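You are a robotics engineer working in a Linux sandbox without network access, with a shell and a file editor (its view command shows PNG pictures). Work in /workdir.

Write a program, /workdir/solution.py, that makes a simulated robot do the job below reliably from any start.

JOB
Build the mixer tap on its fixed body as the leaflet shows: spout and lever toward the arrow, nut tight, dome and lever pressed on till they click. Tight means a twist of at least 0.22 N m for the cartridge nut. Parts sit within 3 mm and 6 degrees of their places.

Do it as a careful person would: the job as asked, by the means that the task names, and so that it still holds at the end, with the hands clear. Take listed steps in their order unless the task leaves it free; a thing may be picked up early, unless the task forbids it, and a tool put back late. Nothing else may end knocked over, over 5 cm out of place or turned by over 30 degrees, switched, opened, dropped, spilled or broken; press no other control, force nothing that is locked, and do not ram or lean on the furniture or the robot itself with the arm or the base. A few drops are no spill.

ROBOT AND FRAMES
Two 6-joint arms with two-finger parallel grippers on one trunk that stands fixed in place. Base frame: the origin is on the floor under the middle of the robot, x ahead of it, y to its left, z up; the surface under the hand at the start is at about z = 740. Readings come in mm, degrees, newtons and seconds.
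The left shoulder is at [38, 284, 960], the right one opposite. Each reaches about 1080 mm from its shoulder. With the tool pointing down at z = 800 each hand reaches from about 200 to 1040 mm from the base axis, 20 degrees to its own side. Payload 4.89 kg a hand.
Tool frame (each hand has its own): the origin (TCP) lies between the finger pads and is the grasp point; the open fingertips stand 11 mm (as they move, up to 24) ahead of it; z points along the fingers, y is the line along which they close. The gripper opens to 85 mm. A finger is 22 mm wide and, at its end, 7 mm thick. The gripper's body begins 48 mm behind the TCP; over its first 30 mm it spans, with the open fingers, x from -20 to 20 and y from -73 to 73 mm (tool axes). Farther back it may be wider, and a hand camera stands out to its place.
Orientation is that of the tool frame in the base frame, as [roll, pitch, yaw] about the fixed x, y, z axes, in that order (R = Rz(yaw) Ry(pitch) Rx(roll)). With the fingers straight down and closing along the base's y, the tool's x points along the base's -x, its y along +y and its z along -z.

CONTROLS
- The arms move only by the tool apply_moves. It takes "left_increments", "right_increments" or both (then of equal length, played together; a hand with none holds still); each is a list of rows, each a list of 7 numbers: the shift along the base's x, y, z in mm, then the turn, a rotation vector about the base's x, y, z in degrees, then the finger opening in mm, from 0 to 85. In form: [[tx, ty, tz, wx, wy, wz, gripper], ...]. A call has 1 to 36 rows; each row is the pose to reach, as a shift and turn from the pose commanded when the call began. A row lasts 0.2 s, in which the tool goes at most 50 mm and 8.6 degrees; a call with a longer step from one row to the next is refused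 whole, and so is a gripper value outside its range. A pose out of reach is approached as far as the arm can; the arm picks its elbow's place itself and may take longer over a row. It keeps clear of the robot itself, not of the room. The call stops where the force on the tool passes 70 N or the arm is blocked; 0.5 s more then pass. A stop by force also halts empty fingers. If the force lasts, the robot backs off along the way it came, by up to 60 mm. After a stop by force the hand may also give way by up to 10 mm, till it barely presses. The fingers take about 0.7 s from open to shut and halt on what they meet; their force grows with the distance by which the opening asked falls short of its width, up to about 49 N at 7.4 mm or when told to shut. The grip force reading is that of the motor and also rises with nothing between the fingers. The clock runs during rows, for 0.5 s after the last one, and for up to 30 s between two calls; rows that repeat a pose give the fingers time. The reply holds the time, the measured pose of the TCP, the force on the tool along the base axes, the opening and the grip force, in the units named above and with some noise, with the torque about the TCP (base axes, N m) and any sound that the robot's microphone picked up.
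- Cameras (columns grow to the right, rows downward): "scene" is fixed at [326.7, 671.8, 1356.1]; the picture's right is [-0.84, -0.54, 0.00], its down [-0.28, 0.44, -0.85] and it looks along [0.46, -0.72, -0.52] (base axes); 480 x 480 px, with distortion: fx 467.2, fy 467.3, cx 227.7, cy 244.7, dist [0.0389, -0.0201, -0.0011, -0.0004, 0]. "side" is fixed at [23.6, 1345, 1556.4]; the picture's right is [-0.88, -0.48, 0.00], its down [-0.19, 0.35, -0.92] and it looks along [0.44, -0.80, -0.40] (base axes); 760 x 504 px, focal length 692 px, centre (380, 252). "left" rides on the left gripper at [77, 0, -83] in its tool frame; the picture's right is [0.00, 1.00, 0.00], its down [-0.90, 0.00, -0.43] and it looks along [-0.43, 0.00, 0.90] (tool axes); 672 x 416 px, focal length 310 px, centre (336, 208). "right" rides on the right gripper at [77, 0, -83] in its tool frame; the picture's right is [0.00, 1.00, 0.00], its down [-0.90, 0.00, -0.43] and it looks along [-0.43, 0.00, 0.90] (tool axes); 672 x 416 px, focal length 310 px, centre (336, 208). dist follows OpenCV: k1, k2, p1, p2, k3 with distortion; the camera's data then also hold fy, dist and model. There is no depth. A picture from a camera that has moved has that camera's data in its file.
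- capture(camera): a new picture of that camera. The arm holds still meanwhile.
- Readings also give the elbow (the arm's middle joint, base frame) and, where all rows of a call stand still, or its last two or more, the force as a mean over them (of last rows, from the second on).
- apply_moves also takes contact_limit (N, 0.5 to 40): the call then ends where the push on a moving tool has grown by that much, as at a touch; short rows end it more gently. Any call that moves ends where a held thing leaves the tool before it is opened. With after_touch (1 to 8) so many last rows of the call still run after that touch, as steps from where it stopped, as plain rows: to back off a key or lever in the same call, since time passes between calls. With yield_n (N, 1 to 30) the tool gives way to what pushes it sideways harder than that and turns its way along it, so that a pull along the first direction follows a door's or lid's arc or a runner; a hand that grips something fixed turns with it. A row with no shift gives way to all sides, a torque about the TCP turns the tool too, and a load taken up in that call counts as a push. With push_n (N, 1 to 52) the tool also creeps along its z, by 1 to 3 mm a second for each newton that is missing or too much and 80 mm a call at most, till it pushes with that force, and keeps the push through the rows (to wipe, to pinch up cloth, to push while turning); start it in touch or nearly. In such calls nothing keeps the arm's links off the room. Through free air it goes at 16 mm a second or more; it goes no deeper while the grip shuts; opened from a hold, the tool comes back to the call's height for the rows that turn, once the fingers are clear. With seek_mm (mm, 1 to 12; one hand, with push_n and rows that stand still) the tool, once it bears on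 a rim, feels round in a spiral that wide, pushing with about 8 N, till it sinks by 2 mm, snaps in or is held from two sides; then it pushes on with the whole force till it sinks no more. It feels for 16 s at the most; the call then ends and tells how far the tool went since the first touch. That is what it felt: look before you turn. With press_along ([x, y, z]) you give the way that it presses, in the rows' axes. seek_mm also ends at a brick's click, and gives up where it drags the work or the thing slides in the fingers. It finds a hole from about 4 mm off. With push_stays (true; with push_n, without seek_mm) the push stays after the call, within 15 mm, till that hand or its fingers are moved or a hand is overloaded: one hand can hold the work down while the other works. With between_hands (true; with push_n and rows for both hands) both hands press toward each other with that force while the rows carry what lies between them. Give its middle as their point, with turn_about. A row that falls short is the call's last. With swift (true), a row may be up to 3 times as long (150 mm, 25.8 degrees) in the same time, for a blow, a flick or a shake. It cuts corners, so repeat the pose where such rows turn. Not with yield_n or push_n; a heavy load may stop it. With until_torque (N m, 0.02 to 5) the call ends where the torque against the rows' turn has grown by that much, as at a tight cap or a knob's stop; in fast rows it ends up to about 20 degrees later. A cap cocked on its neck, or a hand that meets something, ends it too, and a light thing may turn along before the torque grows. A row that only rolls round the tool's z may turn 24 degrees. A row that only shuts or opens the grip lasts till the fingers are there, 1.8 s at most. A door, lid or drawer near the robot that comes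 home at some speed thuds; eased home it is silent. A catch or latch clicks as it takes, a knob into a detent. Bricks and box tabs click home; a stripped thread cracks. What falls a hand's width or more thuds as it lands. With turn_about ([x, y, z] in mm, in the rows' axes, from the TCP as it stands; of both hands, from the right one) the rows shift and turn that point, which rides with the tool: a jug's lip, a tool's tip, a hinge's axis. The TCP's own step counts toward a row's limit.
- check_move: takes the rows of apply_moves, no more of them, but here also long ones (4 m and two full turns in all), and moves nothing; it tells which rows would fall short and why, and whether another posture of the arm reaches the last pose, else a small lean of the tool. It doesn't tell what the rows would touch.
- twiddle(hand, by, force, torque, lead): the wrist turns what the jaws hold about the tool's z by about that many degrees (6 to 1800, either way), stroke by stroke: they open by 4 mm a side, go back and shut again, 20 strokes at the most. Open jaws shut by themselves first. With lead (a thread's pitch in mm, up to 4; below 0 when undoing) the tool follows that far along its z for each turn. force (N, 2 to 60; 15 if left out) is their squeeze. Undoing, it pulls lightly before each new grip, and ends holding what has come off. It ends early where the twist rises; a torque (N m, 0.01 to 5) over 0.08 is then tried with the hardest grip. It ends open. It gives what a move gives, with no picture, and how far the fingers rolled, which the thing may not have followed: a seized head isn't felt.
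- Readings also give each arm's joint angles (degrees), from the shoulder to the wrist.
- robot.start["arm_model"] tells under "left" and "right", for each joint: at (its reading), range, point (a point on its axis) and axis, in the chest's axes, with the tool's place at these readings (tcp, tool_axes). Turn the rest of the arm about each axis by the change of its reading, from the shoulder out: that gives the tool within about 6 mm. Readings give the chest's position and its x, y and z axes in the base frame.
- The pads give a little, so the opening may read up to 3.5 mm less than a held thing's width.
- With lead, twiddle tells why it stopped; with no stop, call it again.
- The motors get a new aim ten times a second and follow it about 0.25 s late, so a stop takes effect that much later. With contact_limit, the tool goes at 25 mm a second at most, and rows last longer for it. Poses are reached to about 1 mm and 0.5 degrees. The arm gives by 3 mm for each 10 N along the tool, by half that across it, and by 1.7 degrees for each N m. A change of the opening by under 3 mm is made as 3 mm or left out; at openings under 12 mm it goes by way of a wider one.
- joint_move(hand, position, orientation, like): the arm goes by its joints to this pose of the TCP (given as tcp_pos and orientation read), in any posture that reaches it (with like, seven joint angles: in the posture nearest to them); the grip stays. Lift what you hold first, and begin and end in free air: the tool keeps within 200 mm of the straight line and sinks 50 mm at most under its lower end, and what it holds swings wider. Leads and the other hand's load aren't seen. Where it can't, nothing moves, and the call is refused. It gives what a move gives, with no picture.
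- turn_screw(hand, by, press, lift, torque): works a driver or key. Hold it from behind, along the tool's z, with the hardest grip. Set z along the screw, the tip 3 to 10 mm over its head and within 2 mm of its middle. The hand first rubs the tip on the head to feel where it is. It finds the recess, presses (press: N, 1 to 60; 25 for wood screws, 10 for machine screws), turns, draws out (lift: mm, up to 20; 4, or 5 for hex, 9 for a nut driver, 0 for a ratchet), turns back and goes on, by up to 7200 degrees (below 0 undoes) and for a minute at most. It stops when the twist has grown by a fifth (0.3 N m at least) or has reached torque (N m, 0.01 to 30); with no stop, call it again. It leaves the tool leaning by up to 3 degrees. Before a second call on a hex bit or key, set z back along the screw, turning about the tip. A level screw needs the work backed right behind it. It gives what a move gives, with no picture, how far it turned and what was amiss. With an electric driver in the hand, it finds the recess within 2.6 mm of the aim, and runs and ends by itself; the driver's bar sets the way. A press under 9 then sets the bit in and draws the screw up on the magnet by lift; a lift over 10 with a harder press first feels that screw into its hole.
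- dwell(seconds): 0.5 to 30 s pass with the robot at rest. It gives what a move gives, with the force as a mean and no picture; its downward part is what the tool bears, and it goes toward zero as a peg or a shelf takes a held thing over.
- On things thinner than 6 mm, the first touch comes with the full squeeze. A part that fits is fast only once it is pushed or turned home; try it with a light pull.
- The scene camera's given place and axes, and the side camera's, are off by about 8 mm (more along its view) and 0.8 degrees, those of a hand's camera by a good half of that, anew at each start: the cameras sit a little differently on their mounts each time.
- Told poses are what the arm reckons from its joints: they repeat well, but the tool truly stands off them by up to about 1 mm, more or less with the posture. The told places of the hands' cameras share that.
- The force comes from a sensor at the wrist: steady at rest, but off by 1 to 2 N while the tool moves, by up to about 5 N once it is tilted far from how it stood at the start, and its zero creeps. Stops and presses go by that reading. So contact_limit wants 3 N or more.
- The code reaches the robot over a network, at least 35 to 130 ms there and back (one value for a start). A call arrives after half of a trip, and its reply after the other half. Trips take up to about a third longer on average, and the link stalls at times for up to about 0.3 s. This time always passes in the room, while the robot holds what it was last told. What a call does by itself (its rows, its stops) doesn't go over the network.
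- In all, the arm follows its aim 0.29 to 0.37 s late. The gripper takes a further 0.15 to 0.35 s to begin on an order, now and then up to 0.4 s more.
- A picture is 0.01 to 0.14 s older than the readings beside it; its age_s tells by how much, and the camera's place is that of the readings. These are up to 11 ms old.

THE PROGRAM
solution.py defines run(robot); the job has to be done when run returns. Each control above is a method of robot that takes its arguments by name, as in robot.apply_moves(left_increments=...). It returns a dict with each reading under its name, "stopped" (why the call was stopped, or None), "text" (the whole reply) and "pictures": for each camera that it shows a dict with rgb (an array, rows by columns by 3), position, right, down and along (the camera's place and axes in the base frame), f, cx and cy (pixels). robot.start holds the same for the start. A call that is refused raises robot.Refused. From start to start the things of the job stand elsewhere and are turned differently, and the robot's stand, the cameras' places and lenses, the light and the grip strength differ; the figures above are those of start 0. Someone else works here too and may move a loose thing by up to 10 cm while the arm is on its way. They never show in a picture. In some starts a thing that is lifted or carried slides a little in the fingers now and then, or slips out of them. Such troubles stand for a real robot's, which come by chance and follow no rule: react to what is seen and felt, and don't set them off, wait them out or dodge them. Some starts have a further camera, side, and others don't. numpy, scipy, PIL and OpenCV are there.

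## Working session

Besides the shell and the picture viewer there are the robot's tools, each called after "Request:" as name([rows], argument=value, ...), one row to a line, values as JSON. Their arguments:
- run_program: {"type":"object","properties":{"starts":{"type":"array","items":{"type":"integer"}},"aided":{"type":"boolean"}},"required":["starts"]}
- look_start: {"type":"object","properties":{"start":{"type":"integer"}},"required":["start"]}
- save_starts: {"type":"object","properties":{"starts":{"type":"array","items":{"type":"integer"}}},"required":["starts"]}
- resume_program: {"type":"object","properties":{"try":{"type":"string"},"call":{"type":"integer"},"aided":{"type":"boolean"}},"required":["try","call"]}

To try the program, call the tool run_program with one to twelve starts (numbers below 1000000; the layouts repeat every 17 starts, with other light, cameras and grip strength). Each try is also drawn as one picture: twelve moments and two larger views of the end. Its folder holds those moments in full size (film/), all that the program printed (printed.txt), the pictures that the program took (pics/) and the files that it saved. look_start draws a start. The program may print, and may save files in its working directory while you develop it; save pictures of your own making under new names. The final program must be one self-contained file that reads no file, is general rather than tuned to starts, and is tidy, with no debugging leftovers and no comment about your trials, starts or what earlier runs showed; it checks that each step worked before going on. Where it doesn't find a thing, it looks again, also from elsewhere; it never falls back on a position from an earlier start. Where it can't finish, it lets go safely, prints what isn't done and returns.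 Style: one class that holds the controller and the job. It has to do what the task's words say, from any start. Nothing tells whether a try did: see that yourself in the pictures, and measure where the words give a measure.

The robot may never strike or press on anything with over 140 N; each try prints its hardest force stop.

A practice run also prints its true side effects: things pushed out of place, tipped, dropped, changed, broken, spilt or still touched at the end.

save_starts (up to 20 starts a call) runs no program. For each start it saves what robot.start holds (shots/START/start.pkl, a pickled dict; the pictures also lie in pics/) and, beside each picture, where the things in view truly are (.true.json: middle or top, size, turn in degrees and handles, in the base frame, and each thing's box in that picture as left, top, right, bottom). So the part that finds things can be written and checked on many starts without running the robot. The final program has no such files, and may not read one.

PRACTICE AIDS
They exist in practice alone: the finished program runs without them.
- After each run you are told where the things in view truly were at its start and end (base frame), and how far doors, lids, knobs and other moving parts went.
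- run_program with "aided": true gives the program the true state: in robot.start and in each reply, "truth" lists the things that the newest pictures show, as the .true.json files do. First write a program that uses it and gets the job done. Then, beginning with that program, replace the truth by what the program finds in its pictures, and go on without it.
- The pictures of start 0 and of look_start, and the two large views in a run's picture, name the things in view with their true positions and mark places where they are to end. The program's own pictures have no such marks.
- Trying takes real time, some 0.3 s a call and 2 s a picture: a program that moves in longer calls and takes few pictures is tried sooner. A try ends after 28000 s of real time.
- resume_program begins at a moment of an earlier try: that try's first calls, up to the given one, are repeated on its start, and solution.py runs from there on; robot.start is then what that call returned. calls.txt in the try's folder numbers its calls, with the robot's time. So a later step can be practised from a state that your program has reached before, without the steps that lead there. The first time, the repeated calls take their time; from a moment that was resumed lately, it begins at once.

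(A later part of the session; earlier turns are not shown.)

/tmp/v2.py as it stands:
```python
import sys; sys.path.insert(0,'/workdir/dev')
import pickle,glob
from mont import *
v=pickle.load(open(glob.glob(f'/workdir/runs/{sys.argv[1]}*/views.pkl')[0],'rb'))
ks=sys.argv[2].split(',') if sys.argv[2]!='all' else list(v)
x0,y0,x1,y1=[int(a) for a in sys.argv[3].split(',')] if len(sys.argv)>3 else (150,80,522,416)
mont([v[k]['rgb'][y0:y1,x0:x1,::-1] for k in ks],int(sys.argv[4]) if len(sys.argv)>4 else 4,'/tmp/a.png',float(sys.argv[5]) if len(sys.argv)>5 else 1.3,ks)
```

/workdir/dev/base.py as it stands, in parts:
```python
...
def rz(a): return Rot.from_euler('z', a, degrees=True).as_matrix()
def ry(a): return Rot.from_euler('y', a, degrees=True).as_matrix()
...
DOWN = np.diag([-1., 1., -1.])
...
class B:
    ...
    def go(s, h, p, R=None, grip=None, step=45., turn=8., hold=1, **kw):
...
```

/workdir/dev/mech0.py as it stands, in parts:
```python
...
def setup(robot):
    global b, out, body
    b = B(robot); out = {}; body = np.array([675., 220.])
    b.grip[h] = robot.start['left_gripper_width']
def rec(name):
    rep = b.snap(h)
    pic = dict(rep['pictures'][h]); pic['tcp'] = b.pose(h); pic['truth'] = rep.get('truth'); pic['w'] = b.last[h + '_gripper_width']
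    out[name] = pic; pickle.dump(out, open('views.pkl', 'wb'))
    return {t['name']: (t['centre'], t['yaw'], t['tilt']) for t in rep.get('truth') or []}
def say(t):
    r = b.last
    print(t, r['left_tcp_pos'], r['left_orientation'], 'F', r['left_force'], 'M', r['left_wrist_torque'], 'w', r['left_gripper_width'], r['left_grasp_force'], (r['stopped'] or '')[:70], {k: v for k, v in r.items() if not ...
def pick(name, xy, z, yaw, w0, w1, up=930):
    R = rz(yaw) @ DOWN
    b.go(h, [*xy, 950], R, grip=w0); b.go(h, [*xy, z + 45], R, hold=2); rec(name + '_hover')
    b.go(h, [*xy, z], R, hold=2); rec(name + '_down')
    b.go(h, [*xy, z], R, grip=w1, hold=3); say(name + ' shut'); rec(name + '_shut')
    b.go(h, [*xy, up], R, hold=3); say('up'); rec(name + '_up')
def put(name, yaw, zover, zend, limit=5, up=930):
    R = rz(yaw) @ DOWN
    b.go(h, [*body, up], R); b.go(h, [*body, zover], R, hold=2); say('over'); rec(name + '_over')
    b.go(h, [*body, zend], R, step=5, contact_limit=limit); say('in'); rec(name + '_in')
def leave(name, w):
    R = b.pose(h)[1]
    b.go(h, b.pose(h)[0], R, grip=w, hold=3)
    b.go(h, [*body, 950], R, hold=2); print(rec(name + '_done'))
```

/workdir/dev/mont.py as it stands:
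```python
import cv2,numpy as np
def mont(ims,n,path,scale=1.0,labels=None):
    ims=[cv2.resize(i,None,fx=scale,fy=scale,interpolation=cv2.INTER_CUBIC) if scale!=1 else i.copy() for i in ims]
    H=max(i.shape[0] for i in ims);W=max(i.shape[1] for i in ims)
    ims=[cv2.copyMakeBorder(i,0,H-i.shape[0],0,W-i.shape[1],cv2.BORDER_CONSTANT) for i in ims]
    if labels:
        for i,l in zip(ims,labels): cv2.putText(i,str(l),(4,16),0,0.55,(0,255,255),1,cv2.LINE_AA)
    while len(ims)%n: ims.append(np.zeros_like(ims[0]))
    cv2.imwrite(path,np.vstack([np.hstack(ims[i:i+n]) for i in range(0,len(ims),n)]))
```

Request:
resume_program(try="009_start35", call=38, aided=true)

```text
start 35: the program ran to its end; ended at 108 s after 51 calls; force stops 0; side effects: none; picture: runs/010_start35/film.png
truly, at the start (base frame, mm): base ring middle [571.0, 41.0, 765.0], turned -111.0 degrees; slip ring middle [541.0, -39.0, 763.0], turned -111.0 degrees; slip ring middle [511.0, -118.0, 763.0], turned -111.0 degrees; swivel spout middle [588.0, 330.0, 787.0], turned -177.0 degrees; tap cartridge middle [693.0, 64.0, 775.0], turned 72.0 degrees; cartridge nut middle [786.0, -84.0, 748.0], turned -174.0 degrees; dome cover middle [793.0, 89.0, 754.0], turned 25.0 degrees; tap lever middle [827.0, 290.0, 759.0], turned 6.0 degrees; ring rest middle [541.0, -39.0, 750.0], turned -111.0 degrees
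truly, at the end (base frame, mm): base ring middle [675.0, 220.0, 782.0], turned -110.0 degrees; slip ring middle [675.0, 219.0, 788.0], turned -110.0 degrees; slip ring middle [675.0, 220.0, 842.0], turned -111.0 degrees; swivel spout middle [675.0, 300.0, 835.0], turned -90.0 degrees; tap cartridge middle [674.0, 220.0, 876.0], turned -90.0 degrees; cartridge nut middle [786.0, -84.0, 748.0], turned -174.0 degrees; dome cover middle [793.0, 89.0, 754.0], turned 25.0 degrees; tap lever middle [827.0, 290.0, 759.0], turned 6.0 degrees; ring rest middle [541.0, -39.0, 750.0], turned -111.0 degrees; mixer tap leaflet middle [1022.0, 173.0, 873.0], turned -92.0 degrees; spout peg middle [710.0, 550.0, 775.0], turned -90.0 degrees
0, -118.0, 763.0], -111.0, 0), 'swivel spout': ([675.0, 300.0, 835.0], -90.0, 1), 'tap cartridge': ([693.0, 64.0, 775.0], 72.0, 0), 'cartridge nut': ([786.0, -84.0, 748.0], -174.0, 0), 'dome cover': ([793.0, 89.0, 754.0], 25.0, 0), 'tap lever': ([827.0, 290.0, 759.0], 6.0, 0), 'ring rest': ([541.0, -39.0, 750.0], -111.0, 0), 'mixer tap leaflet': ([1022.0, 173.0, 873.0], -92.0, 0), 'spout peg': ([710.0, 550.0, 775.0], -90.0, 0)}
slip2 shut [511.3, -118.2, 778.4] [179.8, 0.1, -111.2] F [0.2, -0.1, 0.7] M [0.01, 0.02, -0.01] w 52.8 19.2  {}
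up [511.0, -117.8, 930.2] [-179.8, 0.0, -110.8] F [0.2, 0.1, -0.2] M [0.0, 0.02, -0.01] w 52.8 21.5  {}
over [674.1, 219.4, 879.2] [-179.6, 0.1, -110.9] F [0.3, 0.1, 0.6] M [-0.01, 0.05, 0.0] w 52.8 21.3  {}
in [675.5, 220.0, 863.8] [179.7, -0.1, -110.9] F [0.3, 0.1, 0.5] M [-0.01, 0.02, 0.0] w 52.8 21.2  {}
{'base ring': ([675.0, 220.0, 782.0], -110.0, 0), 'slip ring': ([675.0, 220.0, 842.0], -111.0, 1), 'swivel spout': ([675.0, 300.0, 835.0], -90.0, 1), 'tap cartridge': ([693.0, 64.0, 775.0], 72.0, 0), 'cartridge nut': ([786.0, -84.0, 748.0], -174.0, 0), 'dome cover': ([793.0, 89.0, 754.0], 25.0, 0), 'tap lever': ([827.0, 290.0, 759.0], 6.0, 0), 'ring rest': ([541.0, -39.0, 750.0], -111.0, 0), 'mixer tap leaflet': ([1022.0, 173.0, 873.0], -92.0, 0), 'spout peg': ([710.0, 550.0, 775.0], -90.0, 0)}
cart shut [693.0, 64.1, 817.8] [-179.9, -0.1, -107.8] F [0.7, 0.1, 0.7] M [0.0, 0.1, 0.01] w 8.9 49.7  {}
up [692.9, 63.9, 960.1] [-179.9, -0.1, -108.3] F [0.1, -0.5, -0.5] M [0.07, 0.0, -0.01] w 8.9 49.9  {}
over [675.7, 220.2, 940.7] [179.9, 0.0, 89.8] F [0.2, -0.3, 0.2] M [0.05, 0.03, 0.01] w 8.9 49.3  {}
in [675.4, 220.1, 918.4] [179.9, 0.0, 89.8] F [0.5, -0.1, 0.0] M [-0.04, 0.07, 0.02] w 8.9 49.5 stopped in row 7 (left hand): the force on the tool changed by as much {'stopped in row 7 (left hand)': "the force on the tool changed by as much as was asked; the commanded pose now lies on the row's line, as far along as the tool got"}
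{'base ring': ([675.0, 220.0, 782.0], -110.0, 0), 'slip ring': ([675.0, 220.0, 842.0], -111.0, 1), 'swivel spout': ([675.0, 300.0, 835.0], -90.0, 1), 'tap cartridge': ([674.0, 220.0, 876.0], -90.0, 0), 'cartridge nut': ([786.0, -84.0, 748.0], -174.0, 0), 'dome cover': ([793.0, 89.0, 754.0], 25.0, 0), 'tap lever': ([827.0, 290.0, 759.0], 6.0, 0), 'ring rest': ([541.0, -39.0, 750.0], -111.0, 0), 'mixer tap leaflet': ([1022.0, 173.0, 873.0], -92.0, 0), 'spout peg': ([710.0, 550.0, 775.0], -90.0, 0)}
```

```bash
cd /workdir; head -4 runs/010_start35/printed.txt | cut -c1-330; tail -2 runs/010_start35/calls.txt; python /tmp/v2.py 010 spout_hover,spout_up,spout_over,spout_in,spout_done,slip2_over,slip2_done,cart_hover,cart_up,cart_over,cart_in,cart_done 150,60,522,416
```

```text
spout shut [508.5, 326.0, 782.0] [-179.5, 0.1, -177.1] F [-0.8, 0.2, 1.0] M [-0.04, -0.08, 0.01] w 52.8 49.2  {}
up [508.2, 325.9, 929.4] [179.9, 0.0, -176.6] F [0.4, 0.7, -3.2] M [-0.11, 0.2, -0.01] w 52.8 48.7  {}
over [674.6, 219.5, 904.9] [179.7, 0.2, -89.6] F [0.3, 0.1, -2.2] M [-0.18, 0.02, 0.0] w 52.8 49.9  {}
in [675.3, 219.9, 831.8] [-179.9, 0.3, -90.1] F [0.7, 0.4, -1.7] M [-0.17, 0.07, 0.02] w 52.8 49.0 stopped in row 17 (left hand): the force on the tool changed by as muc {'stopped in row 17 (left hand)': "the force on the tool changed by as much as was asked; the commanded pose now lies on the row's line, as far along as the too
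88 108.0 s apply_moves
89 108.1 s capture
```

View /tmp/a.png

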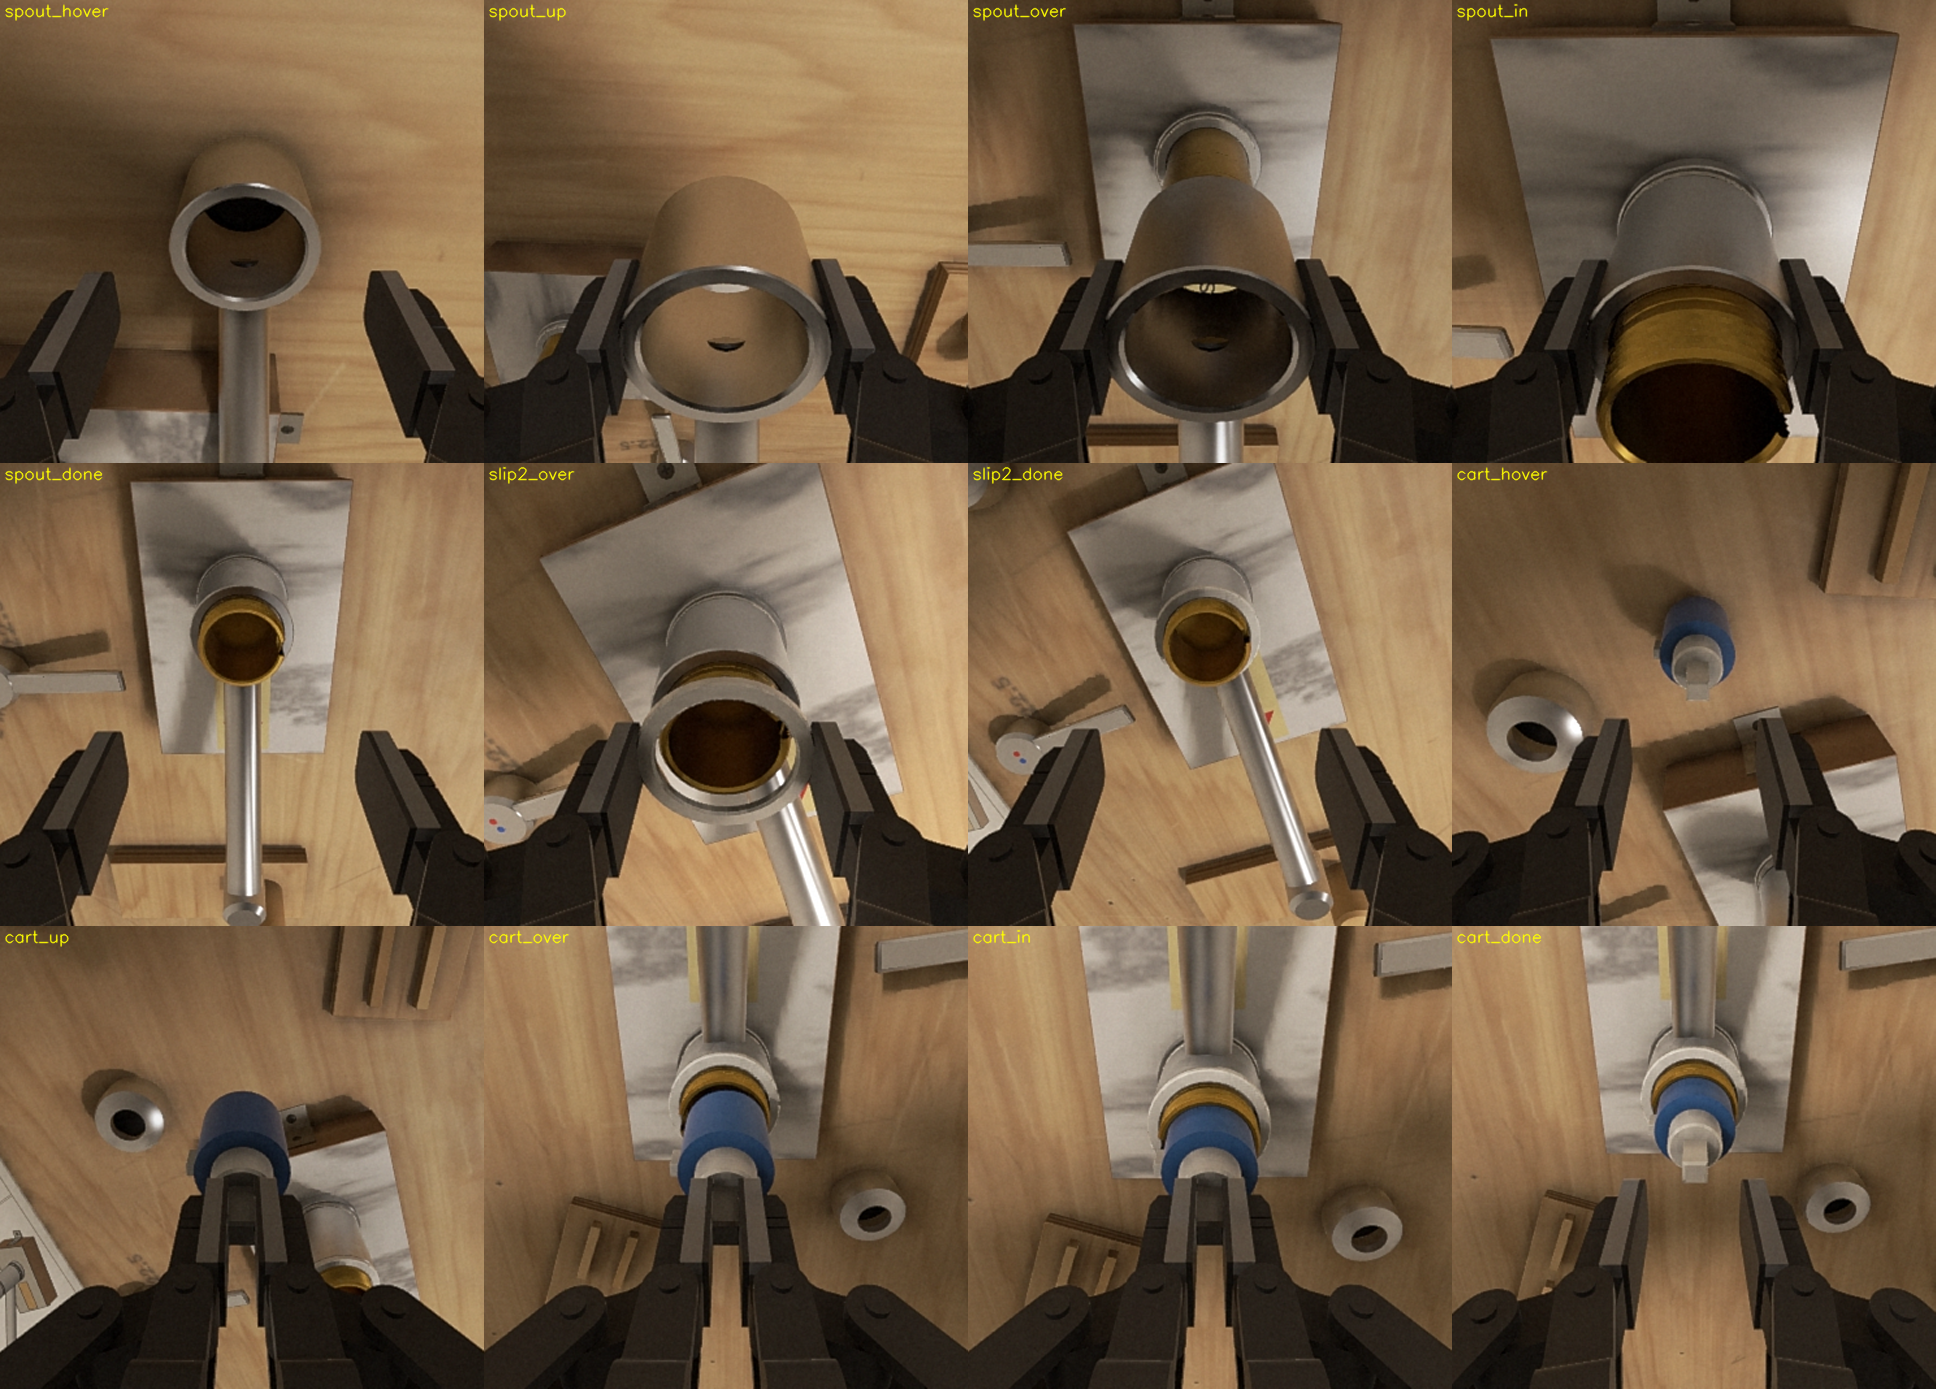

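```bash
cd /workdir; cat > dev/mech1.py <<'E'
def run(robot):
    setup(robot)
    for k,(yaw,tilt,d) in enumerate(((0,0,0),(0,35,0),(35,35,0))):
        R = rz(yaw) @ ry(-tilt) @ DOWN
        b.go(h, [*body, 960], R, grip=85)
        b.go(h, np.array([*body, 890]) - R[:, 2] * 40, R, hold=2); rec(f'c{k}')
    R = rz(-90) @ DOWN
    b.go(h, [*body, 960], R)
    b.go(h, [*body, 918.5], R, grip=30, hold=2)
    b.go(h, [*body, 918.5], R, grip=0, hold=3); say('shut')
    for z in (917, 915.5, 914, 912, 910):
        b.go(h, [*body, z], R, hold=3); say('push')
    rec('pushed')
E
cat dev/base.py dev/mech0.py dev/mech1.py > solution.py
```

```text
(no output)
```

Request:
resume_program(try="010_start35", call=88, aided=true)

```text
start 35: the program ran to its end; ended at 135 s after 18 calls; force stops 0; side effects: mt cartridge is still touched; picture: runs/011_start35/film.png
truly, at the start (base frame, mm): base ring middle [571.0, 41.0, 765.0], turned -111.0 degrees; slip ring middle [541.0, -39.0, 763.0], turned -111.0 degrees; slip ring middle [511.0, -118.0, 763.0], turned -111.0 degrees; swivel spout middle [588.0, 330.0, 787.0], turned -177.0 degrees; tap cartridge middle [693.0, 64.0, 775.0], turned 72.0 degrees; cartridge nut middle [786.0, -84.0, 748.0], turned -174.0 degrees; dome cover middle [793.0, 89.0, 754.0], turned 25.0 degrees; tap lever middle [827.0, 290.0, 759.0], turned 6.0 degrees; ring rest middle [541.0, -39.0, 750.0], turned -111.0 degrees
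truly, at the end (base frame, mm): base ring middle [675.0, 220.0, 782.0], turned -110.0 degrees; slip ring middle [675.0, 219.0, 788.0], turned -110.0 degrees; slip ring middle [675.0, 220.0, 842.0], turned -111.0 degrees; swivel spout middle [675.0, 300.0, 835.0], turned -90.0 degrees; tap cartridge middle [674.0, 220.0, 867.0], turned -90.0 degrees; cartridge nut middle [786.0, -84.0, 748.0], turned -174.0 degrees; dome cover middle [793.0, 89.0, 754.0], turned 25.0 degrees; tap lever middle [827.0, 290.0, 759.0], turned 6.0 degrees; ring rest middle [541.0, -39.0, 750.0], turned -111.0 degrees; mixer tap leaflet middle [1022.0, 173.0, 873.0], turned -92.0 degrees; spout peg middle [710.0, 550.0, 775.0], turned -90.0 degrees
shut [675.6, 219.9, 918.6] [180.0, 0.1, 90.1] F [0.0, -0.3, 0.9] M [0.06, 0.0, -0.07] w 8.9 49.9  {}
push [675.1, 220.0, 918.6] [179.7, 0.1, 90.2] F [1.8, -0.4, 4.7] M [0.01, -0.06, -0.05] w 8.9 50.4  {}
push [674.8, 219.9, 917.7] [180.0, 0.1, 89.7] F [1.8, -0.2, 8.0] M [-0.03, -0.06, 0.0] w 8.9 50.2  {}
push [674.9, 219.8, 914.6] [-179.9, -0.1, 90.2] F [0.1, -2.0, 8.9] M [-0.06, 0.09, 0.0] w 8.9 49.5  {}
push [675.0, 219.8, 914.1] [-179.9, -0.2, 90.2] F [-0.6, -1.6, 13.6] M [-0.07, 0.15, 0.0] w 8.9 49.0  {}
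push [675.2, 219.9, 909.6] [179.8, 0.0, 89.7] F [-0.6, -1.5, 13.9] M [-0.05, 0.08, 0.0] w 8.9 49.9  {}
```

```bash
cd /workdir; python /tmp/v2.py 011 all 216,100,456,380 4 2
```

```text
(no output)
```

View /tmp/a.png

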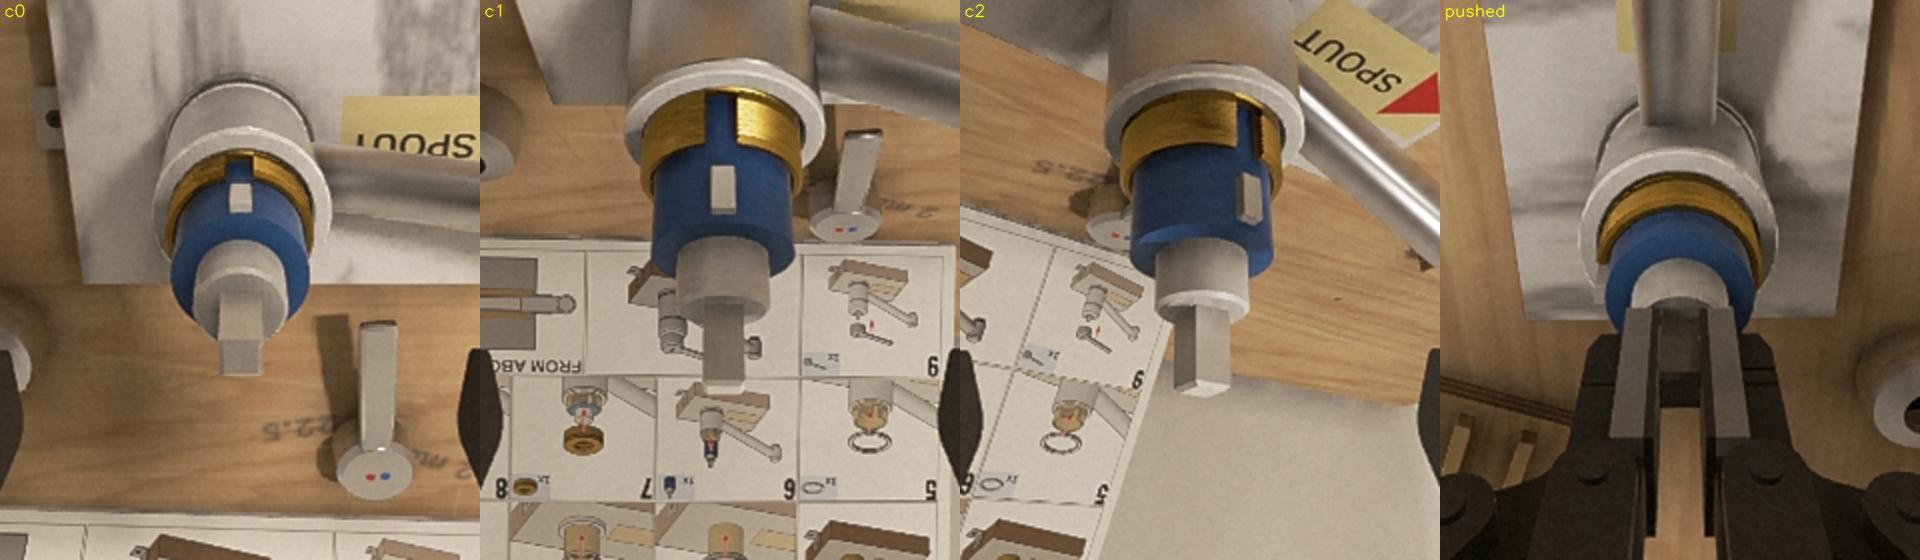

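```bash
cd /workdir; tail -1 runs/011_start35/calls.txt; cat > dev/mech1.py <<'E'
def run(robot):
    setup(robot); b.grip[h] = 0
    R = rz(-90) @ DOWN
    for z in (906, 902, 898, 895, 892, 890, 888):
        b.go(h, [*body, z], R, hold=2); say('push')
    leave('cart', 30)
    pick('nut', (786, -84), 740 + 2.5 + 21.5, 6, 66, 42, 950)
    put('nut', 0, 858 + 24 + 4, 870, up=950)
    for k in range(3):
        b.last = robot.twiddle(hand=h, by=720, force=20, torque=0.35, lead=1.5); say('tw'); print(b.last['text'][:100] if k else b.last['text']); print(rec(f'tw{k}')['cartridge nut'])
E
cat dev/base.py dev/mech0.py dev/mech1.py > solution.py
```

```text
106 134.8 s capture
```

Request:
resume_program(try="011_start35", call=105, aided=true)

```text
start 35: the program ran to its end; ended at 301 s after 30 calls; force stops 1, the hardest at 79 N; side effects: none; picture: runs/012_start35/film.png
truly, at the start (base frame, mm): base ring middle [571.0, 41.0, 765.0], turned -111.0 degrees; slip ring middle [541.0, -39.0, 763.0], turned -111.0 degrees; slip ring middle [511.0, -118.0, 763.0], turned -111.0 degrees; swivel spout middle [588.0, 330.0, 787.0], turned -177.0 degrees; tap cartridge middle [693.0, 64.0, 775.0], turned 72.0 degrees; cartridge nut middle [786.0, -84.0, 748.0], turned -174.0 degrees; dome cover middle [793.0, 89.0, 754.0], turned 25.0 degrees; tap lever middle [827.0, 290.0, 759.0], turned 6.0 degrees; ring rest middle [541.0, -39.0, 750.0], turned -111.0 degrees
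truly, at the end (base frame, mm): base ring middle [675.0, 220.0, 782.0], turned -110.0 degrees; slip ring middle [675.0, 219.0, 788.0], turned -110.0 degrees; slip ring middle [675.0, 220.0, 842.0], turned -111.0 degrees; swivel spout middle [675.0, 300.0, 835.0], turned -90.0 degrees; tap cartridge middle [674.0, 220.0, 857.0], turned -90.0 degrees; cartridge nut middle [675.0, 220.0, 856.0], turned 175.0 degrees; dome cover middle [793.0, 89.0, 754.0], turned 25.0 degrees; tap lever middle [827.0, 290.0, 759.0], turned 6.0 degrees; ring rest middle [541.0, -39.0, 750.0], turned -111.0 degrees; mixer tap leaflet middle [1022.0, 173.0, 873.0], turned -92.0 degrees; spout peg middle [710.0, 550.0, 775.0], turned -90.0 degrees
{'stops so far': '1, the hardest at 79 N'}
up [786.2, -83.9, 949.3] [-179.8, -0.1, -173.9] F [0.3, 0.2, 0.2] M [-0.03, 0.04, -0.01] w 48.5 39.0  {'stops so far': '1, the hardest at 79 N'}
over [674.7, 219.4, 886.2] [180.0, 0.2, 179.7] F [0.0, 0.3, 0.4] M [-0.04, -0.01, 0.0] w 48.5 39.2  {'stops so far': '1, the hardest at 79 N'}
in [675.5, 219.6, 878.4] [180.0, 0.1, 179.8] F [0.3, 0.2, 1.4] M [-0.05, 0.07, 0.03] w 48.5 38.5 stopped in row 4 (left hand): the force on the tool changed by as much {'stops so far': '1, the hardest at 79 N', 'stopped in row 4 (left hand)': "the force on the tool changed by as much as was asked; the commanded pose now lies on the row's line, as far along as the tool got"}
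tw [675.0, 219.4, 875.8] [179.3, -0.6, -179.6] F [0.7, 0.4, 0.2] M [-0.06, 0.08, -0.01] w 71.6 0.0  {'stops so far': '1, the hardest at 79 N', 'fingers rolled': 720.0, 'strokes': 6}
time_s: 220.7
left_tcp_pos: [675.0, 219.4, 875.8]
left_orientation: [179.3, -0.6, -179.6]
left_force: [0.7, 0.4, 0.2]
left_mean force: [0.62, 0.29, 0.27]
left_wrist_torque: [-0.06, 0.08, -0.01]
left_gripper_width: 71.6
left_grasp_force: 0.0
left_joint angles: [6.3, 29.1, 0.0, 93.7, 122.1, 90.7, 6.7]
left_elbow: [265.0, 389.9, 1331.1]
right_tcp_pos: [480.1, -449.2, 1029.7]
right_orientation: [179.9, 0.1, -180.0]
right_force: [-0.7, -0.1, -0.2]
right_mean force: [-0.72, -0.11, -0.1]
right_wrist_torque: [0.01, -0.08, -0.02]
right_gripper_width: 85.1
right_grasp_force: 0.0
right_joint angles: [-22.6, -10.7, 0.0, 116.4, 105.8, 89.9, -22.6]
right_elbow: [-9.9, -382.9, 1378.1]
chest position: [0.1, 0.1, 959.9]
chest axes: [[1.0, 0.0, 0.0], [0.0, 1.0, 0.0], [0.0, 0.0, 1.0]]
stops so far: 1, the hardest at 79 N
fingers rolled: 720.0
strokes: 6
([675.0, 220.0, 859.0], -180.0, 0)
tw [674.4, 219.8, 874.7] [179.1, -0.6, 177.8] F [0.5, -0.2, 0.3] M [0.03, 0.07, -0.01] w 71.6 0.0 the twist at the wrist rose to the torque asked for {'stops so far': '1, the hardest at 79 N', 'fingers rolled': 704.0, 'strokes': 7}
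time_s: 287.6
left_tcp_pos: [674.4, 219.8, 874.7]
left_orientation: [179.1, -0.6, 177.8]
left_force:
([675.0, 220.0, 856.0], 176.0, 0)
tw [674.5, 219.9, 874.8] [179.3, -0.6, 175.3] F [0.2, 0.1, 0.2] M [0.0, 0.03, 0.0] w 71.6 0.1 the twist at the wrist rose to the torque asked for {'stops so far': '1, the hardest at 79 N', 'fingers rolled': 0.0, 'strokes': 2}
time_s: 301.0
left_tcp_pos: [674.5, 219.9, 874.8]
left_orientation: [179.3, -0.6, 175.3]
left_force:
([675.0, 220.0, 856.0], 175.0, 0)
```

```bash
cd /workdir; cut -c1-520 runs/012_start35/printed.txt | grep -v "^{'base\|^right\|^chest"; python /tmp/v2.py 012 cart_done,nut_hover,nut_up,nut_over,nut_in,tw0,tw1,tw2 176,120,496,400 4 1.5
```

```text
push [675.8, 219.8, 905.9] [-179.8, 0.0, 90.1] F [0.2, -1.7, 13.7] M [0.0, 0.08, -0.01] w 8.9 49.8  {}
push [674.6, 220.1, 902.3] [179.8, 0.2, 90.1] F [1.1, -1.4, 14.2] M [-0.09, -0.01, 0.0] w 8.9 50.4  {}
push [674.9, 219.7, 899.9] [-180.0, 0.1, 89.9] F [-0.7, -2.9, 19.5] M [-0.19, 0.08, 0.0] w 8.9 49.9  {}
push [674.9, 219.5, 899.9] [179.9, -0.1, 89.9] F [-2.2, -3.5, 28.1] M [-0.03, 0.13, 0.0] w 8.9 49.9  {}
push [674.9, 219.7, 898.1] [179.8, -0.1, 89.9] F [-5.0, -2.3, 41.2] M [0.02, 0.23, 0.0] w 8.9 49.7  {}
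push [675.0, 219.7, 898.1] [179.9, -0.1, 89.9] F [-11.1, -2.8, 58.4] M [0.02, 0.37, 0.05] w 8.9 49.0  {}
push [675.4, 219.7, 898.1] [-179.8, 0.1, 89.9] F [-6.3, 0.4, 8.7] M [-0.07, 0.31, 0.03] w 8.9 49.7 stopped in row 3 (left hand): the force on the tool passed its limit a {'stops so far': '1, the hardest at 79 N', 'stopped in row 3 (left hand)': 'the force on the tool passed its limit at 79 N (the readings are from after the stop); the commanded pose is now the measured one'}
nut shut [786.3, -83.8, 764.5] [-179.9, -0.1, -173.9] F [0.0, 0.2, 0.4] M [0.03, 0.0, 0.0] w 48.5 39.9  {'stops so far': '1, the hardest at 79 N'}
up [786.2, -83.9, 949.3] [-179.8, -0.1, -173.9] F [0.3, 0.2, 0.2] M [-0.03, 0.04, -0.01] w 48.5 39.0  {'stops so far': '1, the hardest at 79 N'}
over [674.7, 219.4, 886.2] [180.0, 0.2, 179.7] F [0.0, 0.3, 0.4] M [-0.04, -0.01, 0.0] w 48.5 39.2  {'stops so far': '1, the hardest at 79 N'}
in [675.5, 219.6, 878.4] [180.0, 0.1, 179.8] F [0.3, 0.2, 1.4] M [-0.05, 0.07, 0.03] w 48.5 38.5 stopped in row 4 (left hand): the force on the tool changed by as much {'stops so far': '1, the hardest at 79 N', 'stopped in row 4 (left hand)': "the force on the tool changed by as much as was asked; the commanded pose now lies on the row's line, as far along as the tool got"}
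tw [675.0, 219.4, 875.8] [179.3, -0.6, -179.6] F [0.7, 0.4, 0.2] M [-0.06, 0.08, -0.01] w 71.6 0.0  {'stops so far': '1, the hardest at 79 N', 'fingers rolled': 720.0, 'strokes': 6}
time_s: 220.7
left_tcp_pos: [675.0, 219.4, 875.8]
left_orientation: [179.3, -0.6, -179.6]
left_force: [0.7, 0.4, 0.2]
left_mean force: [0.62, 0.29, 0.27]
left_wrist_torque: [-0.06, 0.08, -0.01]
left_gripper_width: 71.6
left_grasp_force: 0.0
left_joint angles: [6.3, 29.1, 0.0, 93.7, 122.1, 90.7, 6.7]
left_elbow: [265.0, 389.9, 1331.1]
stops so far: 1, the hardest at 79 N
fingers rolled: 720.0
strokes: 6
([675.0, 220.0, 859.0], -180.0, 0)
tw [674.4, 219.8, 874.7] [179.1, -0.6, 177.8] F [0.5, -0.2, 0.3] M [0.03, 0.07, -0.01] w 71.6 0.0 the twist at the wrist rose to the torque asked for {'stops so far': '1, the hardest at 79 N', 'fingers rolled': 704.0, 'strokes': 7}
time_s: 287.6
left_tcp_pos: [674.4, 219.8, 874.7]
left_orientation: [179.1, -0.6, 177.8]
left_force:
([675.0, 220.0, 856.0], 176.0, 0)
tw [674.5, 219.9, 874.8] [179.3, -0.6, 175.3] F [0.2, 0.1, 0.2] M [0.0, 0.03, 0.0] w 71.6 0.1 the twist at the wrist rose to the torque asked for {'stops so far': '1, the hardest at 79 N', 'fingers rolled': 0.0, 'strokes': 2}
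time_s: 301.0
left_tcp_pos: [674.5, 219.9, 874.8]
left_orientation: [179.3, -0.6, 175.3]
left_force:
([675.0, 220.0, 856.0], 175.0, 0)
```

View /tmp/a.png

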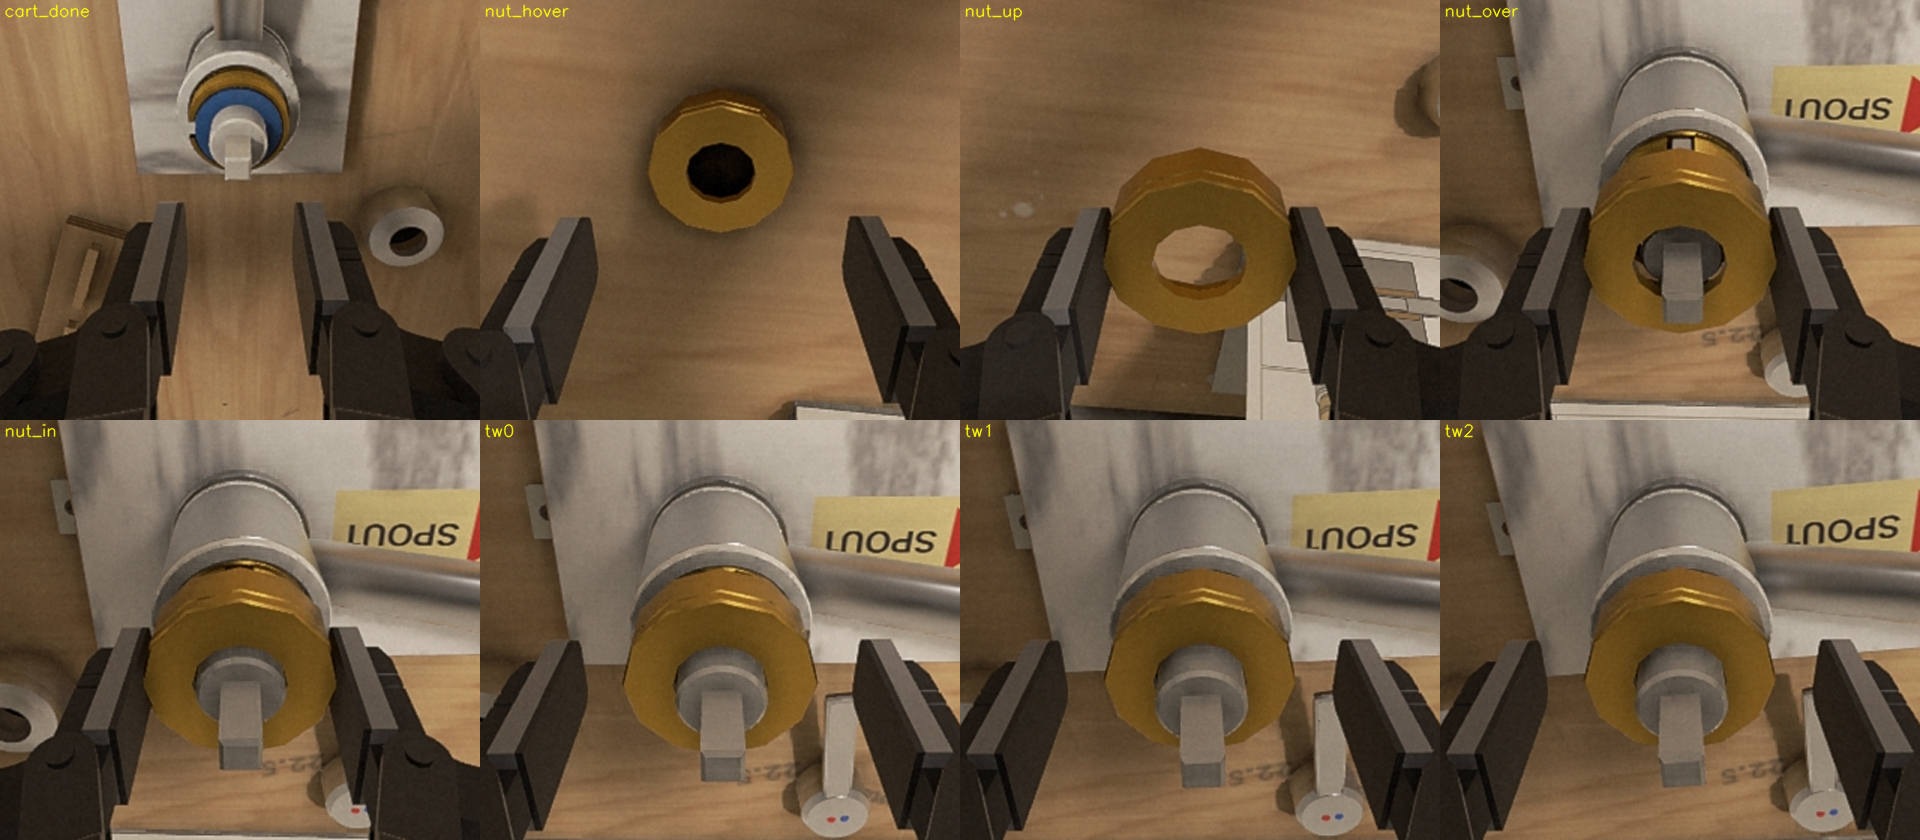

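```bash
cd /workdir; tail -1 runs/012_start35/calls.txt; cat > dev/mech1.py <<'E'
def press(n, rows=8):
    b.last = b.r.apply_moves(left_increments=[[0, 0, 0, 0, 0, 0, b.grip[h]]] * rows, push_n=n); say(f'press {n}')
def run(robot):
    setup(robot)
    b.go(h, [*body, 950], DOWN)
    pick('dome', (793, 89), 740 + 4 + 20, 60, 72, 0, 950)
    put('dome', 0, 892 + 24 + 2, 865, up=950)
    for n in (8, 14, 20, 28, 40): press(n)
    rec('dome_pressed')
    leave('dome', 72)
    a = np.radians(186); hub = np.array([827, 290]) - 44 * np.array([np.cos(a), np.sin(a)])
    pick('lever', hub, 740 + 4 + 22, 6, 66, 0, 950)
    put('lever', -90, 892 + 26 + 4, 885, up=950)
    for n in (8, 14, 20, 28, 40): press(n)
    rec('lever_pressed')
    leave('lever', 66)
E
cat dev/base.py dev/mech0.py dev/mech1.py > solution.py
```

```text
135 301.0 s capture
```

Request:
resume_program(try="012_start35", call=134, aided=true)

```text
start 35: the program ran to its end; ended at 370 s after 47 calls; force stops 1, the hardest at 79 N; side effects: none; picture: runs/013_start35/film.png
truly, at the start (base frame, mm): base ring middle [571.0, 41.0, 765.0], turned -111.0 degrees; slip ring middle [541.0, -39.0, 763.0], turned -111.0 degrees; slip ring middle [511.0, -118.0, 763.0], turned -111.0 degrees; swivel spout middle [588.0, 330.0, 787.0], turned -177.0 degrees; tap cartridge middle [693.0, 64.0, 775.0], turned 72.0 degrees; cartridge nut middle [786.0, -84.0, 748.0], turned -174.0 degrees; dome cover middle [793.0, 89.0, 754.0], turned 25.0 degrees; tap lever middle [827.0, 290.0, 759.0], turned 6.0 degrees; ring rest middle [541.0, -39.0, 750.0], turned -111.0 degrees
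truly, at the end (base frame, mm): base ring middle [675.0, 220.0, 782.0], turned -110.0 degrees; slip ring middle [675.0, 220.0, 788.0], turned -110.0 degrees; slip ring middle [675.0, 220.0, 842.0], turned -112.0 degrees; swivel spout middle [675.0, 300.0, 836.0], turned -90.0 degrees; tap cartridge middle [674.0, 220.0, 857.0], turned -90.0 degrees; cartridge nut middle [675.0, 220.0, 856.0], turned 175.0 degrees; dome cover middle [675.0, 220.0, 859.0], turned -36.0 degrees; tap lever middle [676.0, 264.0, 894.0], turned -91.0 degrees; ring rest middle [541.0, -39.0, 750.0], turned -111.0 degrees; mixer tap leaflet middle [1022.0, 173.0, 873.0], turned -92.0 degrees; spout peg middle [710.0, 550.0, 775.0], turned -90.0 degrees
, 1), 'swivel spout': ([675.0, 300.0, 836.0], -90.0, 1), 'tap cartridge': ([674.0, 220.0, 857.0], -90.0, 0), 'cartridge nut': ([675.0, 220.0, 856.0], 175.0, 0), 'dome cover': ([675.0, 220.0, 859.0], -36.0, 0), 'tap lever': ([827.0, 290.0, 759.0], 6.0, 0), 'ring rest': ([541.0, -39.0, 750.0], -111.0, 0), 'mixer tap leaflet': ([1022.0, 173.0, 873.0], -92.0, 0), 'spout peg': ([710.0, 550.0, 775.0], -90.0, 0)}
lever shut [870.9, 294.6, 766.3] [-179.9, -0.1, -173.9] F [0.2, 0.1, 0.8] M [-0.03, 0.05, -0.01] w 43.6 48.9  {'stops so far': '1, the hardest at 79 N'}
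up [870.6, 294.6, 949.9] [-179.9, -0.1, -173.9] F [0.2, -0.1, -1.1] M [0.02, 0.02, -0.02] w 43.6 49.6  {'stops so far': '1, the hardest at 79 N'}
over [675.1, 219.8, 922.0] [-180.0, 0.3, 90.1] F [-0.2, 0.4, -0.5] M [-0.08, -0.03, 0.01] w 43.6 49.1  {'stops so far': '1, the hardest at 79 N'}
in [675.1, 219.9, 902.4] [-179.7, -0.2, 89.6] F [0.1, 0.0, 1.5] M [-0.01, 0.02, -0.01] w 43.6 48.9 stopped in row 7 (left hand): the force on the tool changed by as much {'stops so far': '1, the hardest at 79 N', 'stopped in row 7 (left hand)': "the force on the tool changed by as much as was asked; the commanded pose now lies on the row's line, as far along as the tool got"}
press 8 [675.1, 219.9, 902.3] [-179.7, -0.2, 89.6] F [-0.7, 0.6, 5.3] M [-0.04, 0.08, 0.0] w 43.6 49.2  {'stops so far': '1, the hardest at 79 N'}
press 14 [675.1, 219.8, 902.2] [-179.7, -0.2, 89.6] F [-2.2, 0.9, 11.8] M [-0.02, 0.13, 0.01] w 43.6 49.5  {'stops so far': '1, the hardest at 79 N'}
press 20 [675.1, 219.8, 902.2] [-179.8, -0.2, 89.7] F [-4.4, 1.3, 20.2] M [0.0, 0.18, 0.01] w 43.6 49.4  {'stops so far': '1, the hardest at 79 N'}
press 28 [675.0, 219.9, 901.0] [-179.8, -0.2, 89.7] F [-6.3, 1.5, 25.0] M [0.01, 0.23, 0.02] w 43.6 49.6  {'heard': 'snap', 'stops so far': '1, the hardest at 79 N'}
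press 40 [675.0, 219.4, 894.6] [179.9, -0.1, 89.7] F [-5.1, -0.1, 36.3] M [-0.01, 0.29, 0.02] w 43.6 48.3  {'stops so far': '1, the hardest at 79 N'}
{'base ring': ([675.0, 220.0, 782.0], -110.0, 0), 'slip ring': ([675.0, 220.0, 842.0], -112.0, 0), 'swivel spout': ([675.0, 300.0, 836.0], -90.0, 1), 'tap cartridge': ([674.0, 220.0, 857.0], -90.0, 0), 'cartridge nut': ([675.0, 220.0, 856.0], 175.0, 0), 'dome cover': ([675.0, 220.0, 859.0], -36.0, 0), 'tap lever': ([676.0, 264.0, 894.0], -91.0, 0), 'ring rest': ([541.0, -39.0, 750.0], -111.0, 0), 'mixer tap leaflet': ([1022.0, 173.0, 873.0], -92.0, 0), 'spout peg': ([710.0, 550.0, 775.0], -90.0, 0)}
```

```bash
cd /workdir; sed "s/'stops so far': '1, the hardest at 79 N'//" runs/013_start35/printed.txt | cut -c1-250 | grep -v "^{'base\|^right\|^chest"; python /tmp/v2.py 013 dome_hover,dome_up,dome_over,dome_in,dome_pressed,dome_done,lever_hover,lever_up,lever_over,lever_in,lever_pressed,lever_done 176,20,496,400 6 1.05
```

```text
dome shut [793.1, 88.8, 764.6] [179.9, 0.1, -120.0] F [-0.3, 0.6, 3.1] M [-0.09, -0.02, 0.0] w 56.1 49.2  {}
up [792.6, 89.1, 949.8] [179.8, 0.1, -120.0] F [0.5, -0.4, -0.5] M [0.07, 0.07, 0.0] w 56.1 49.8  {}
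over [675.1, 220.1, 918.1] [-179.7, 0.1, 179.9] F [0.0, 0.2, 0.2] M [-0.03, 0.0, 0.01] w 56.1 49.4  {}
in [675.0, 219.8, 870.1] [-179.8, 0.0, 179.9] F [-0.1, -0.4, 1.1] M [0.03, -0.02, 0.0] w 56.1 48.4 stopped in row 12 (left hand): the force on the tool changed by as muc {, 'stopped in row 12 (left hand)': "the force on the tool changed by as much as
press 8 [675.1, 219.7, 869.9] [-179.8, 0.1, 179.9] F [-1.7, 0.1, 9.3] M [0.05, 0.02, 0.01] w 56.1 49.4  {}
press 14 [675.1, 219.6, 869.8] [-179.8, 0.1, 179.9] F [-2.9, 0.3, 13.8] M [0.07, 0.05, 0.01] w 56.1 49.8  {}
press 20 [674.6, 219.9, 869.0] [-179.8, 0.1, 180.0] F [-4.1, 0.9, 20.1] M [0.07, 0.16, 0.02] w 56.1 49.8  {'heard': 'snap', }
press 28 [676.0, 219.9, 862.0] [-179.9, 0.4, -179.9] F [-3.6, 2.8, 23.7] M [0.07, 0.11, 0.07] w 56.1 47.9  {}
press 40 [677.0, 219.9, 843.5] [179.7, 0.6, -179.9] F [-3.3, 1.8, 36.5] M [0.28, -0.02, 0.06] w 55.4 46.3  {}
lever shut [870.9, 294.6, 766.3] [-179.9, -0.1, -173.9] F [0.2, 0.1, 0.8] M [-0.03, 0.05, -0.01] w 43.6 48.9  {}
up [870.6, 294.6, 949.9] [-179.9, -0.1, -173.9] F [0.2, -0.1, -1.1] M [0.02, 0.02, -0.02] w 43.6 49.6  {}
over [675.1, 219.8, 922.0] [-180.0, 0.3, 90.1] F [-0.2, 0.4, -0.5] M [-0.08, -0.03, 0.01] w 43.6 49.1  {}
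in [675.1, 219.9, 902.4] [-179.7, -0.2, 89.6] F [0.1, 0.0, 1.5] M [-0.01, 0.02, -0.01] w 43.6 48.9 stopped in row 7 (left hand): the force on the tool changed by as much {, 'stopped in row 7 (left hand)': "the force on the tool changed by as much as 
press 8 [675.1, 219.9, 902.3] [-179.7, -0.2, 89.6] F [-0.7, 0.6, 5.3] M [-0.04, 0.08, 0.0] w 43.6 49.2  {}
press 14 [675.1, 219.8, 902.2] [-179.7, -0.2, 89.6] F [-2.2, 0.9, 11.8] M [-0.02, 0.13, 0.01] w 43.6 49.5  {}
press 20 [675.1, 219.8, 902.2] [-179.8, -0.2, 89.7] F [-4.4, 1.3, 20.2] M [0.0, 0.18, 0.01] w 43.6 49.4  {}
press 28 [675.0, 219.9, 901.0] [-179.8, -0.2, 89.7] F [-6.3, 1.5, 25.0] M [0.01, 0.23, 0.02] w 43.6 49.6  {'heard': 'snap', }
press 40 [675.0, 219.4, 894.6] [179.9, -0.1, 89.7] F [-5.1, -0.1, 36.3] M [-0.01, 0.29, 0.02] w 43.6 48.3  {}
```

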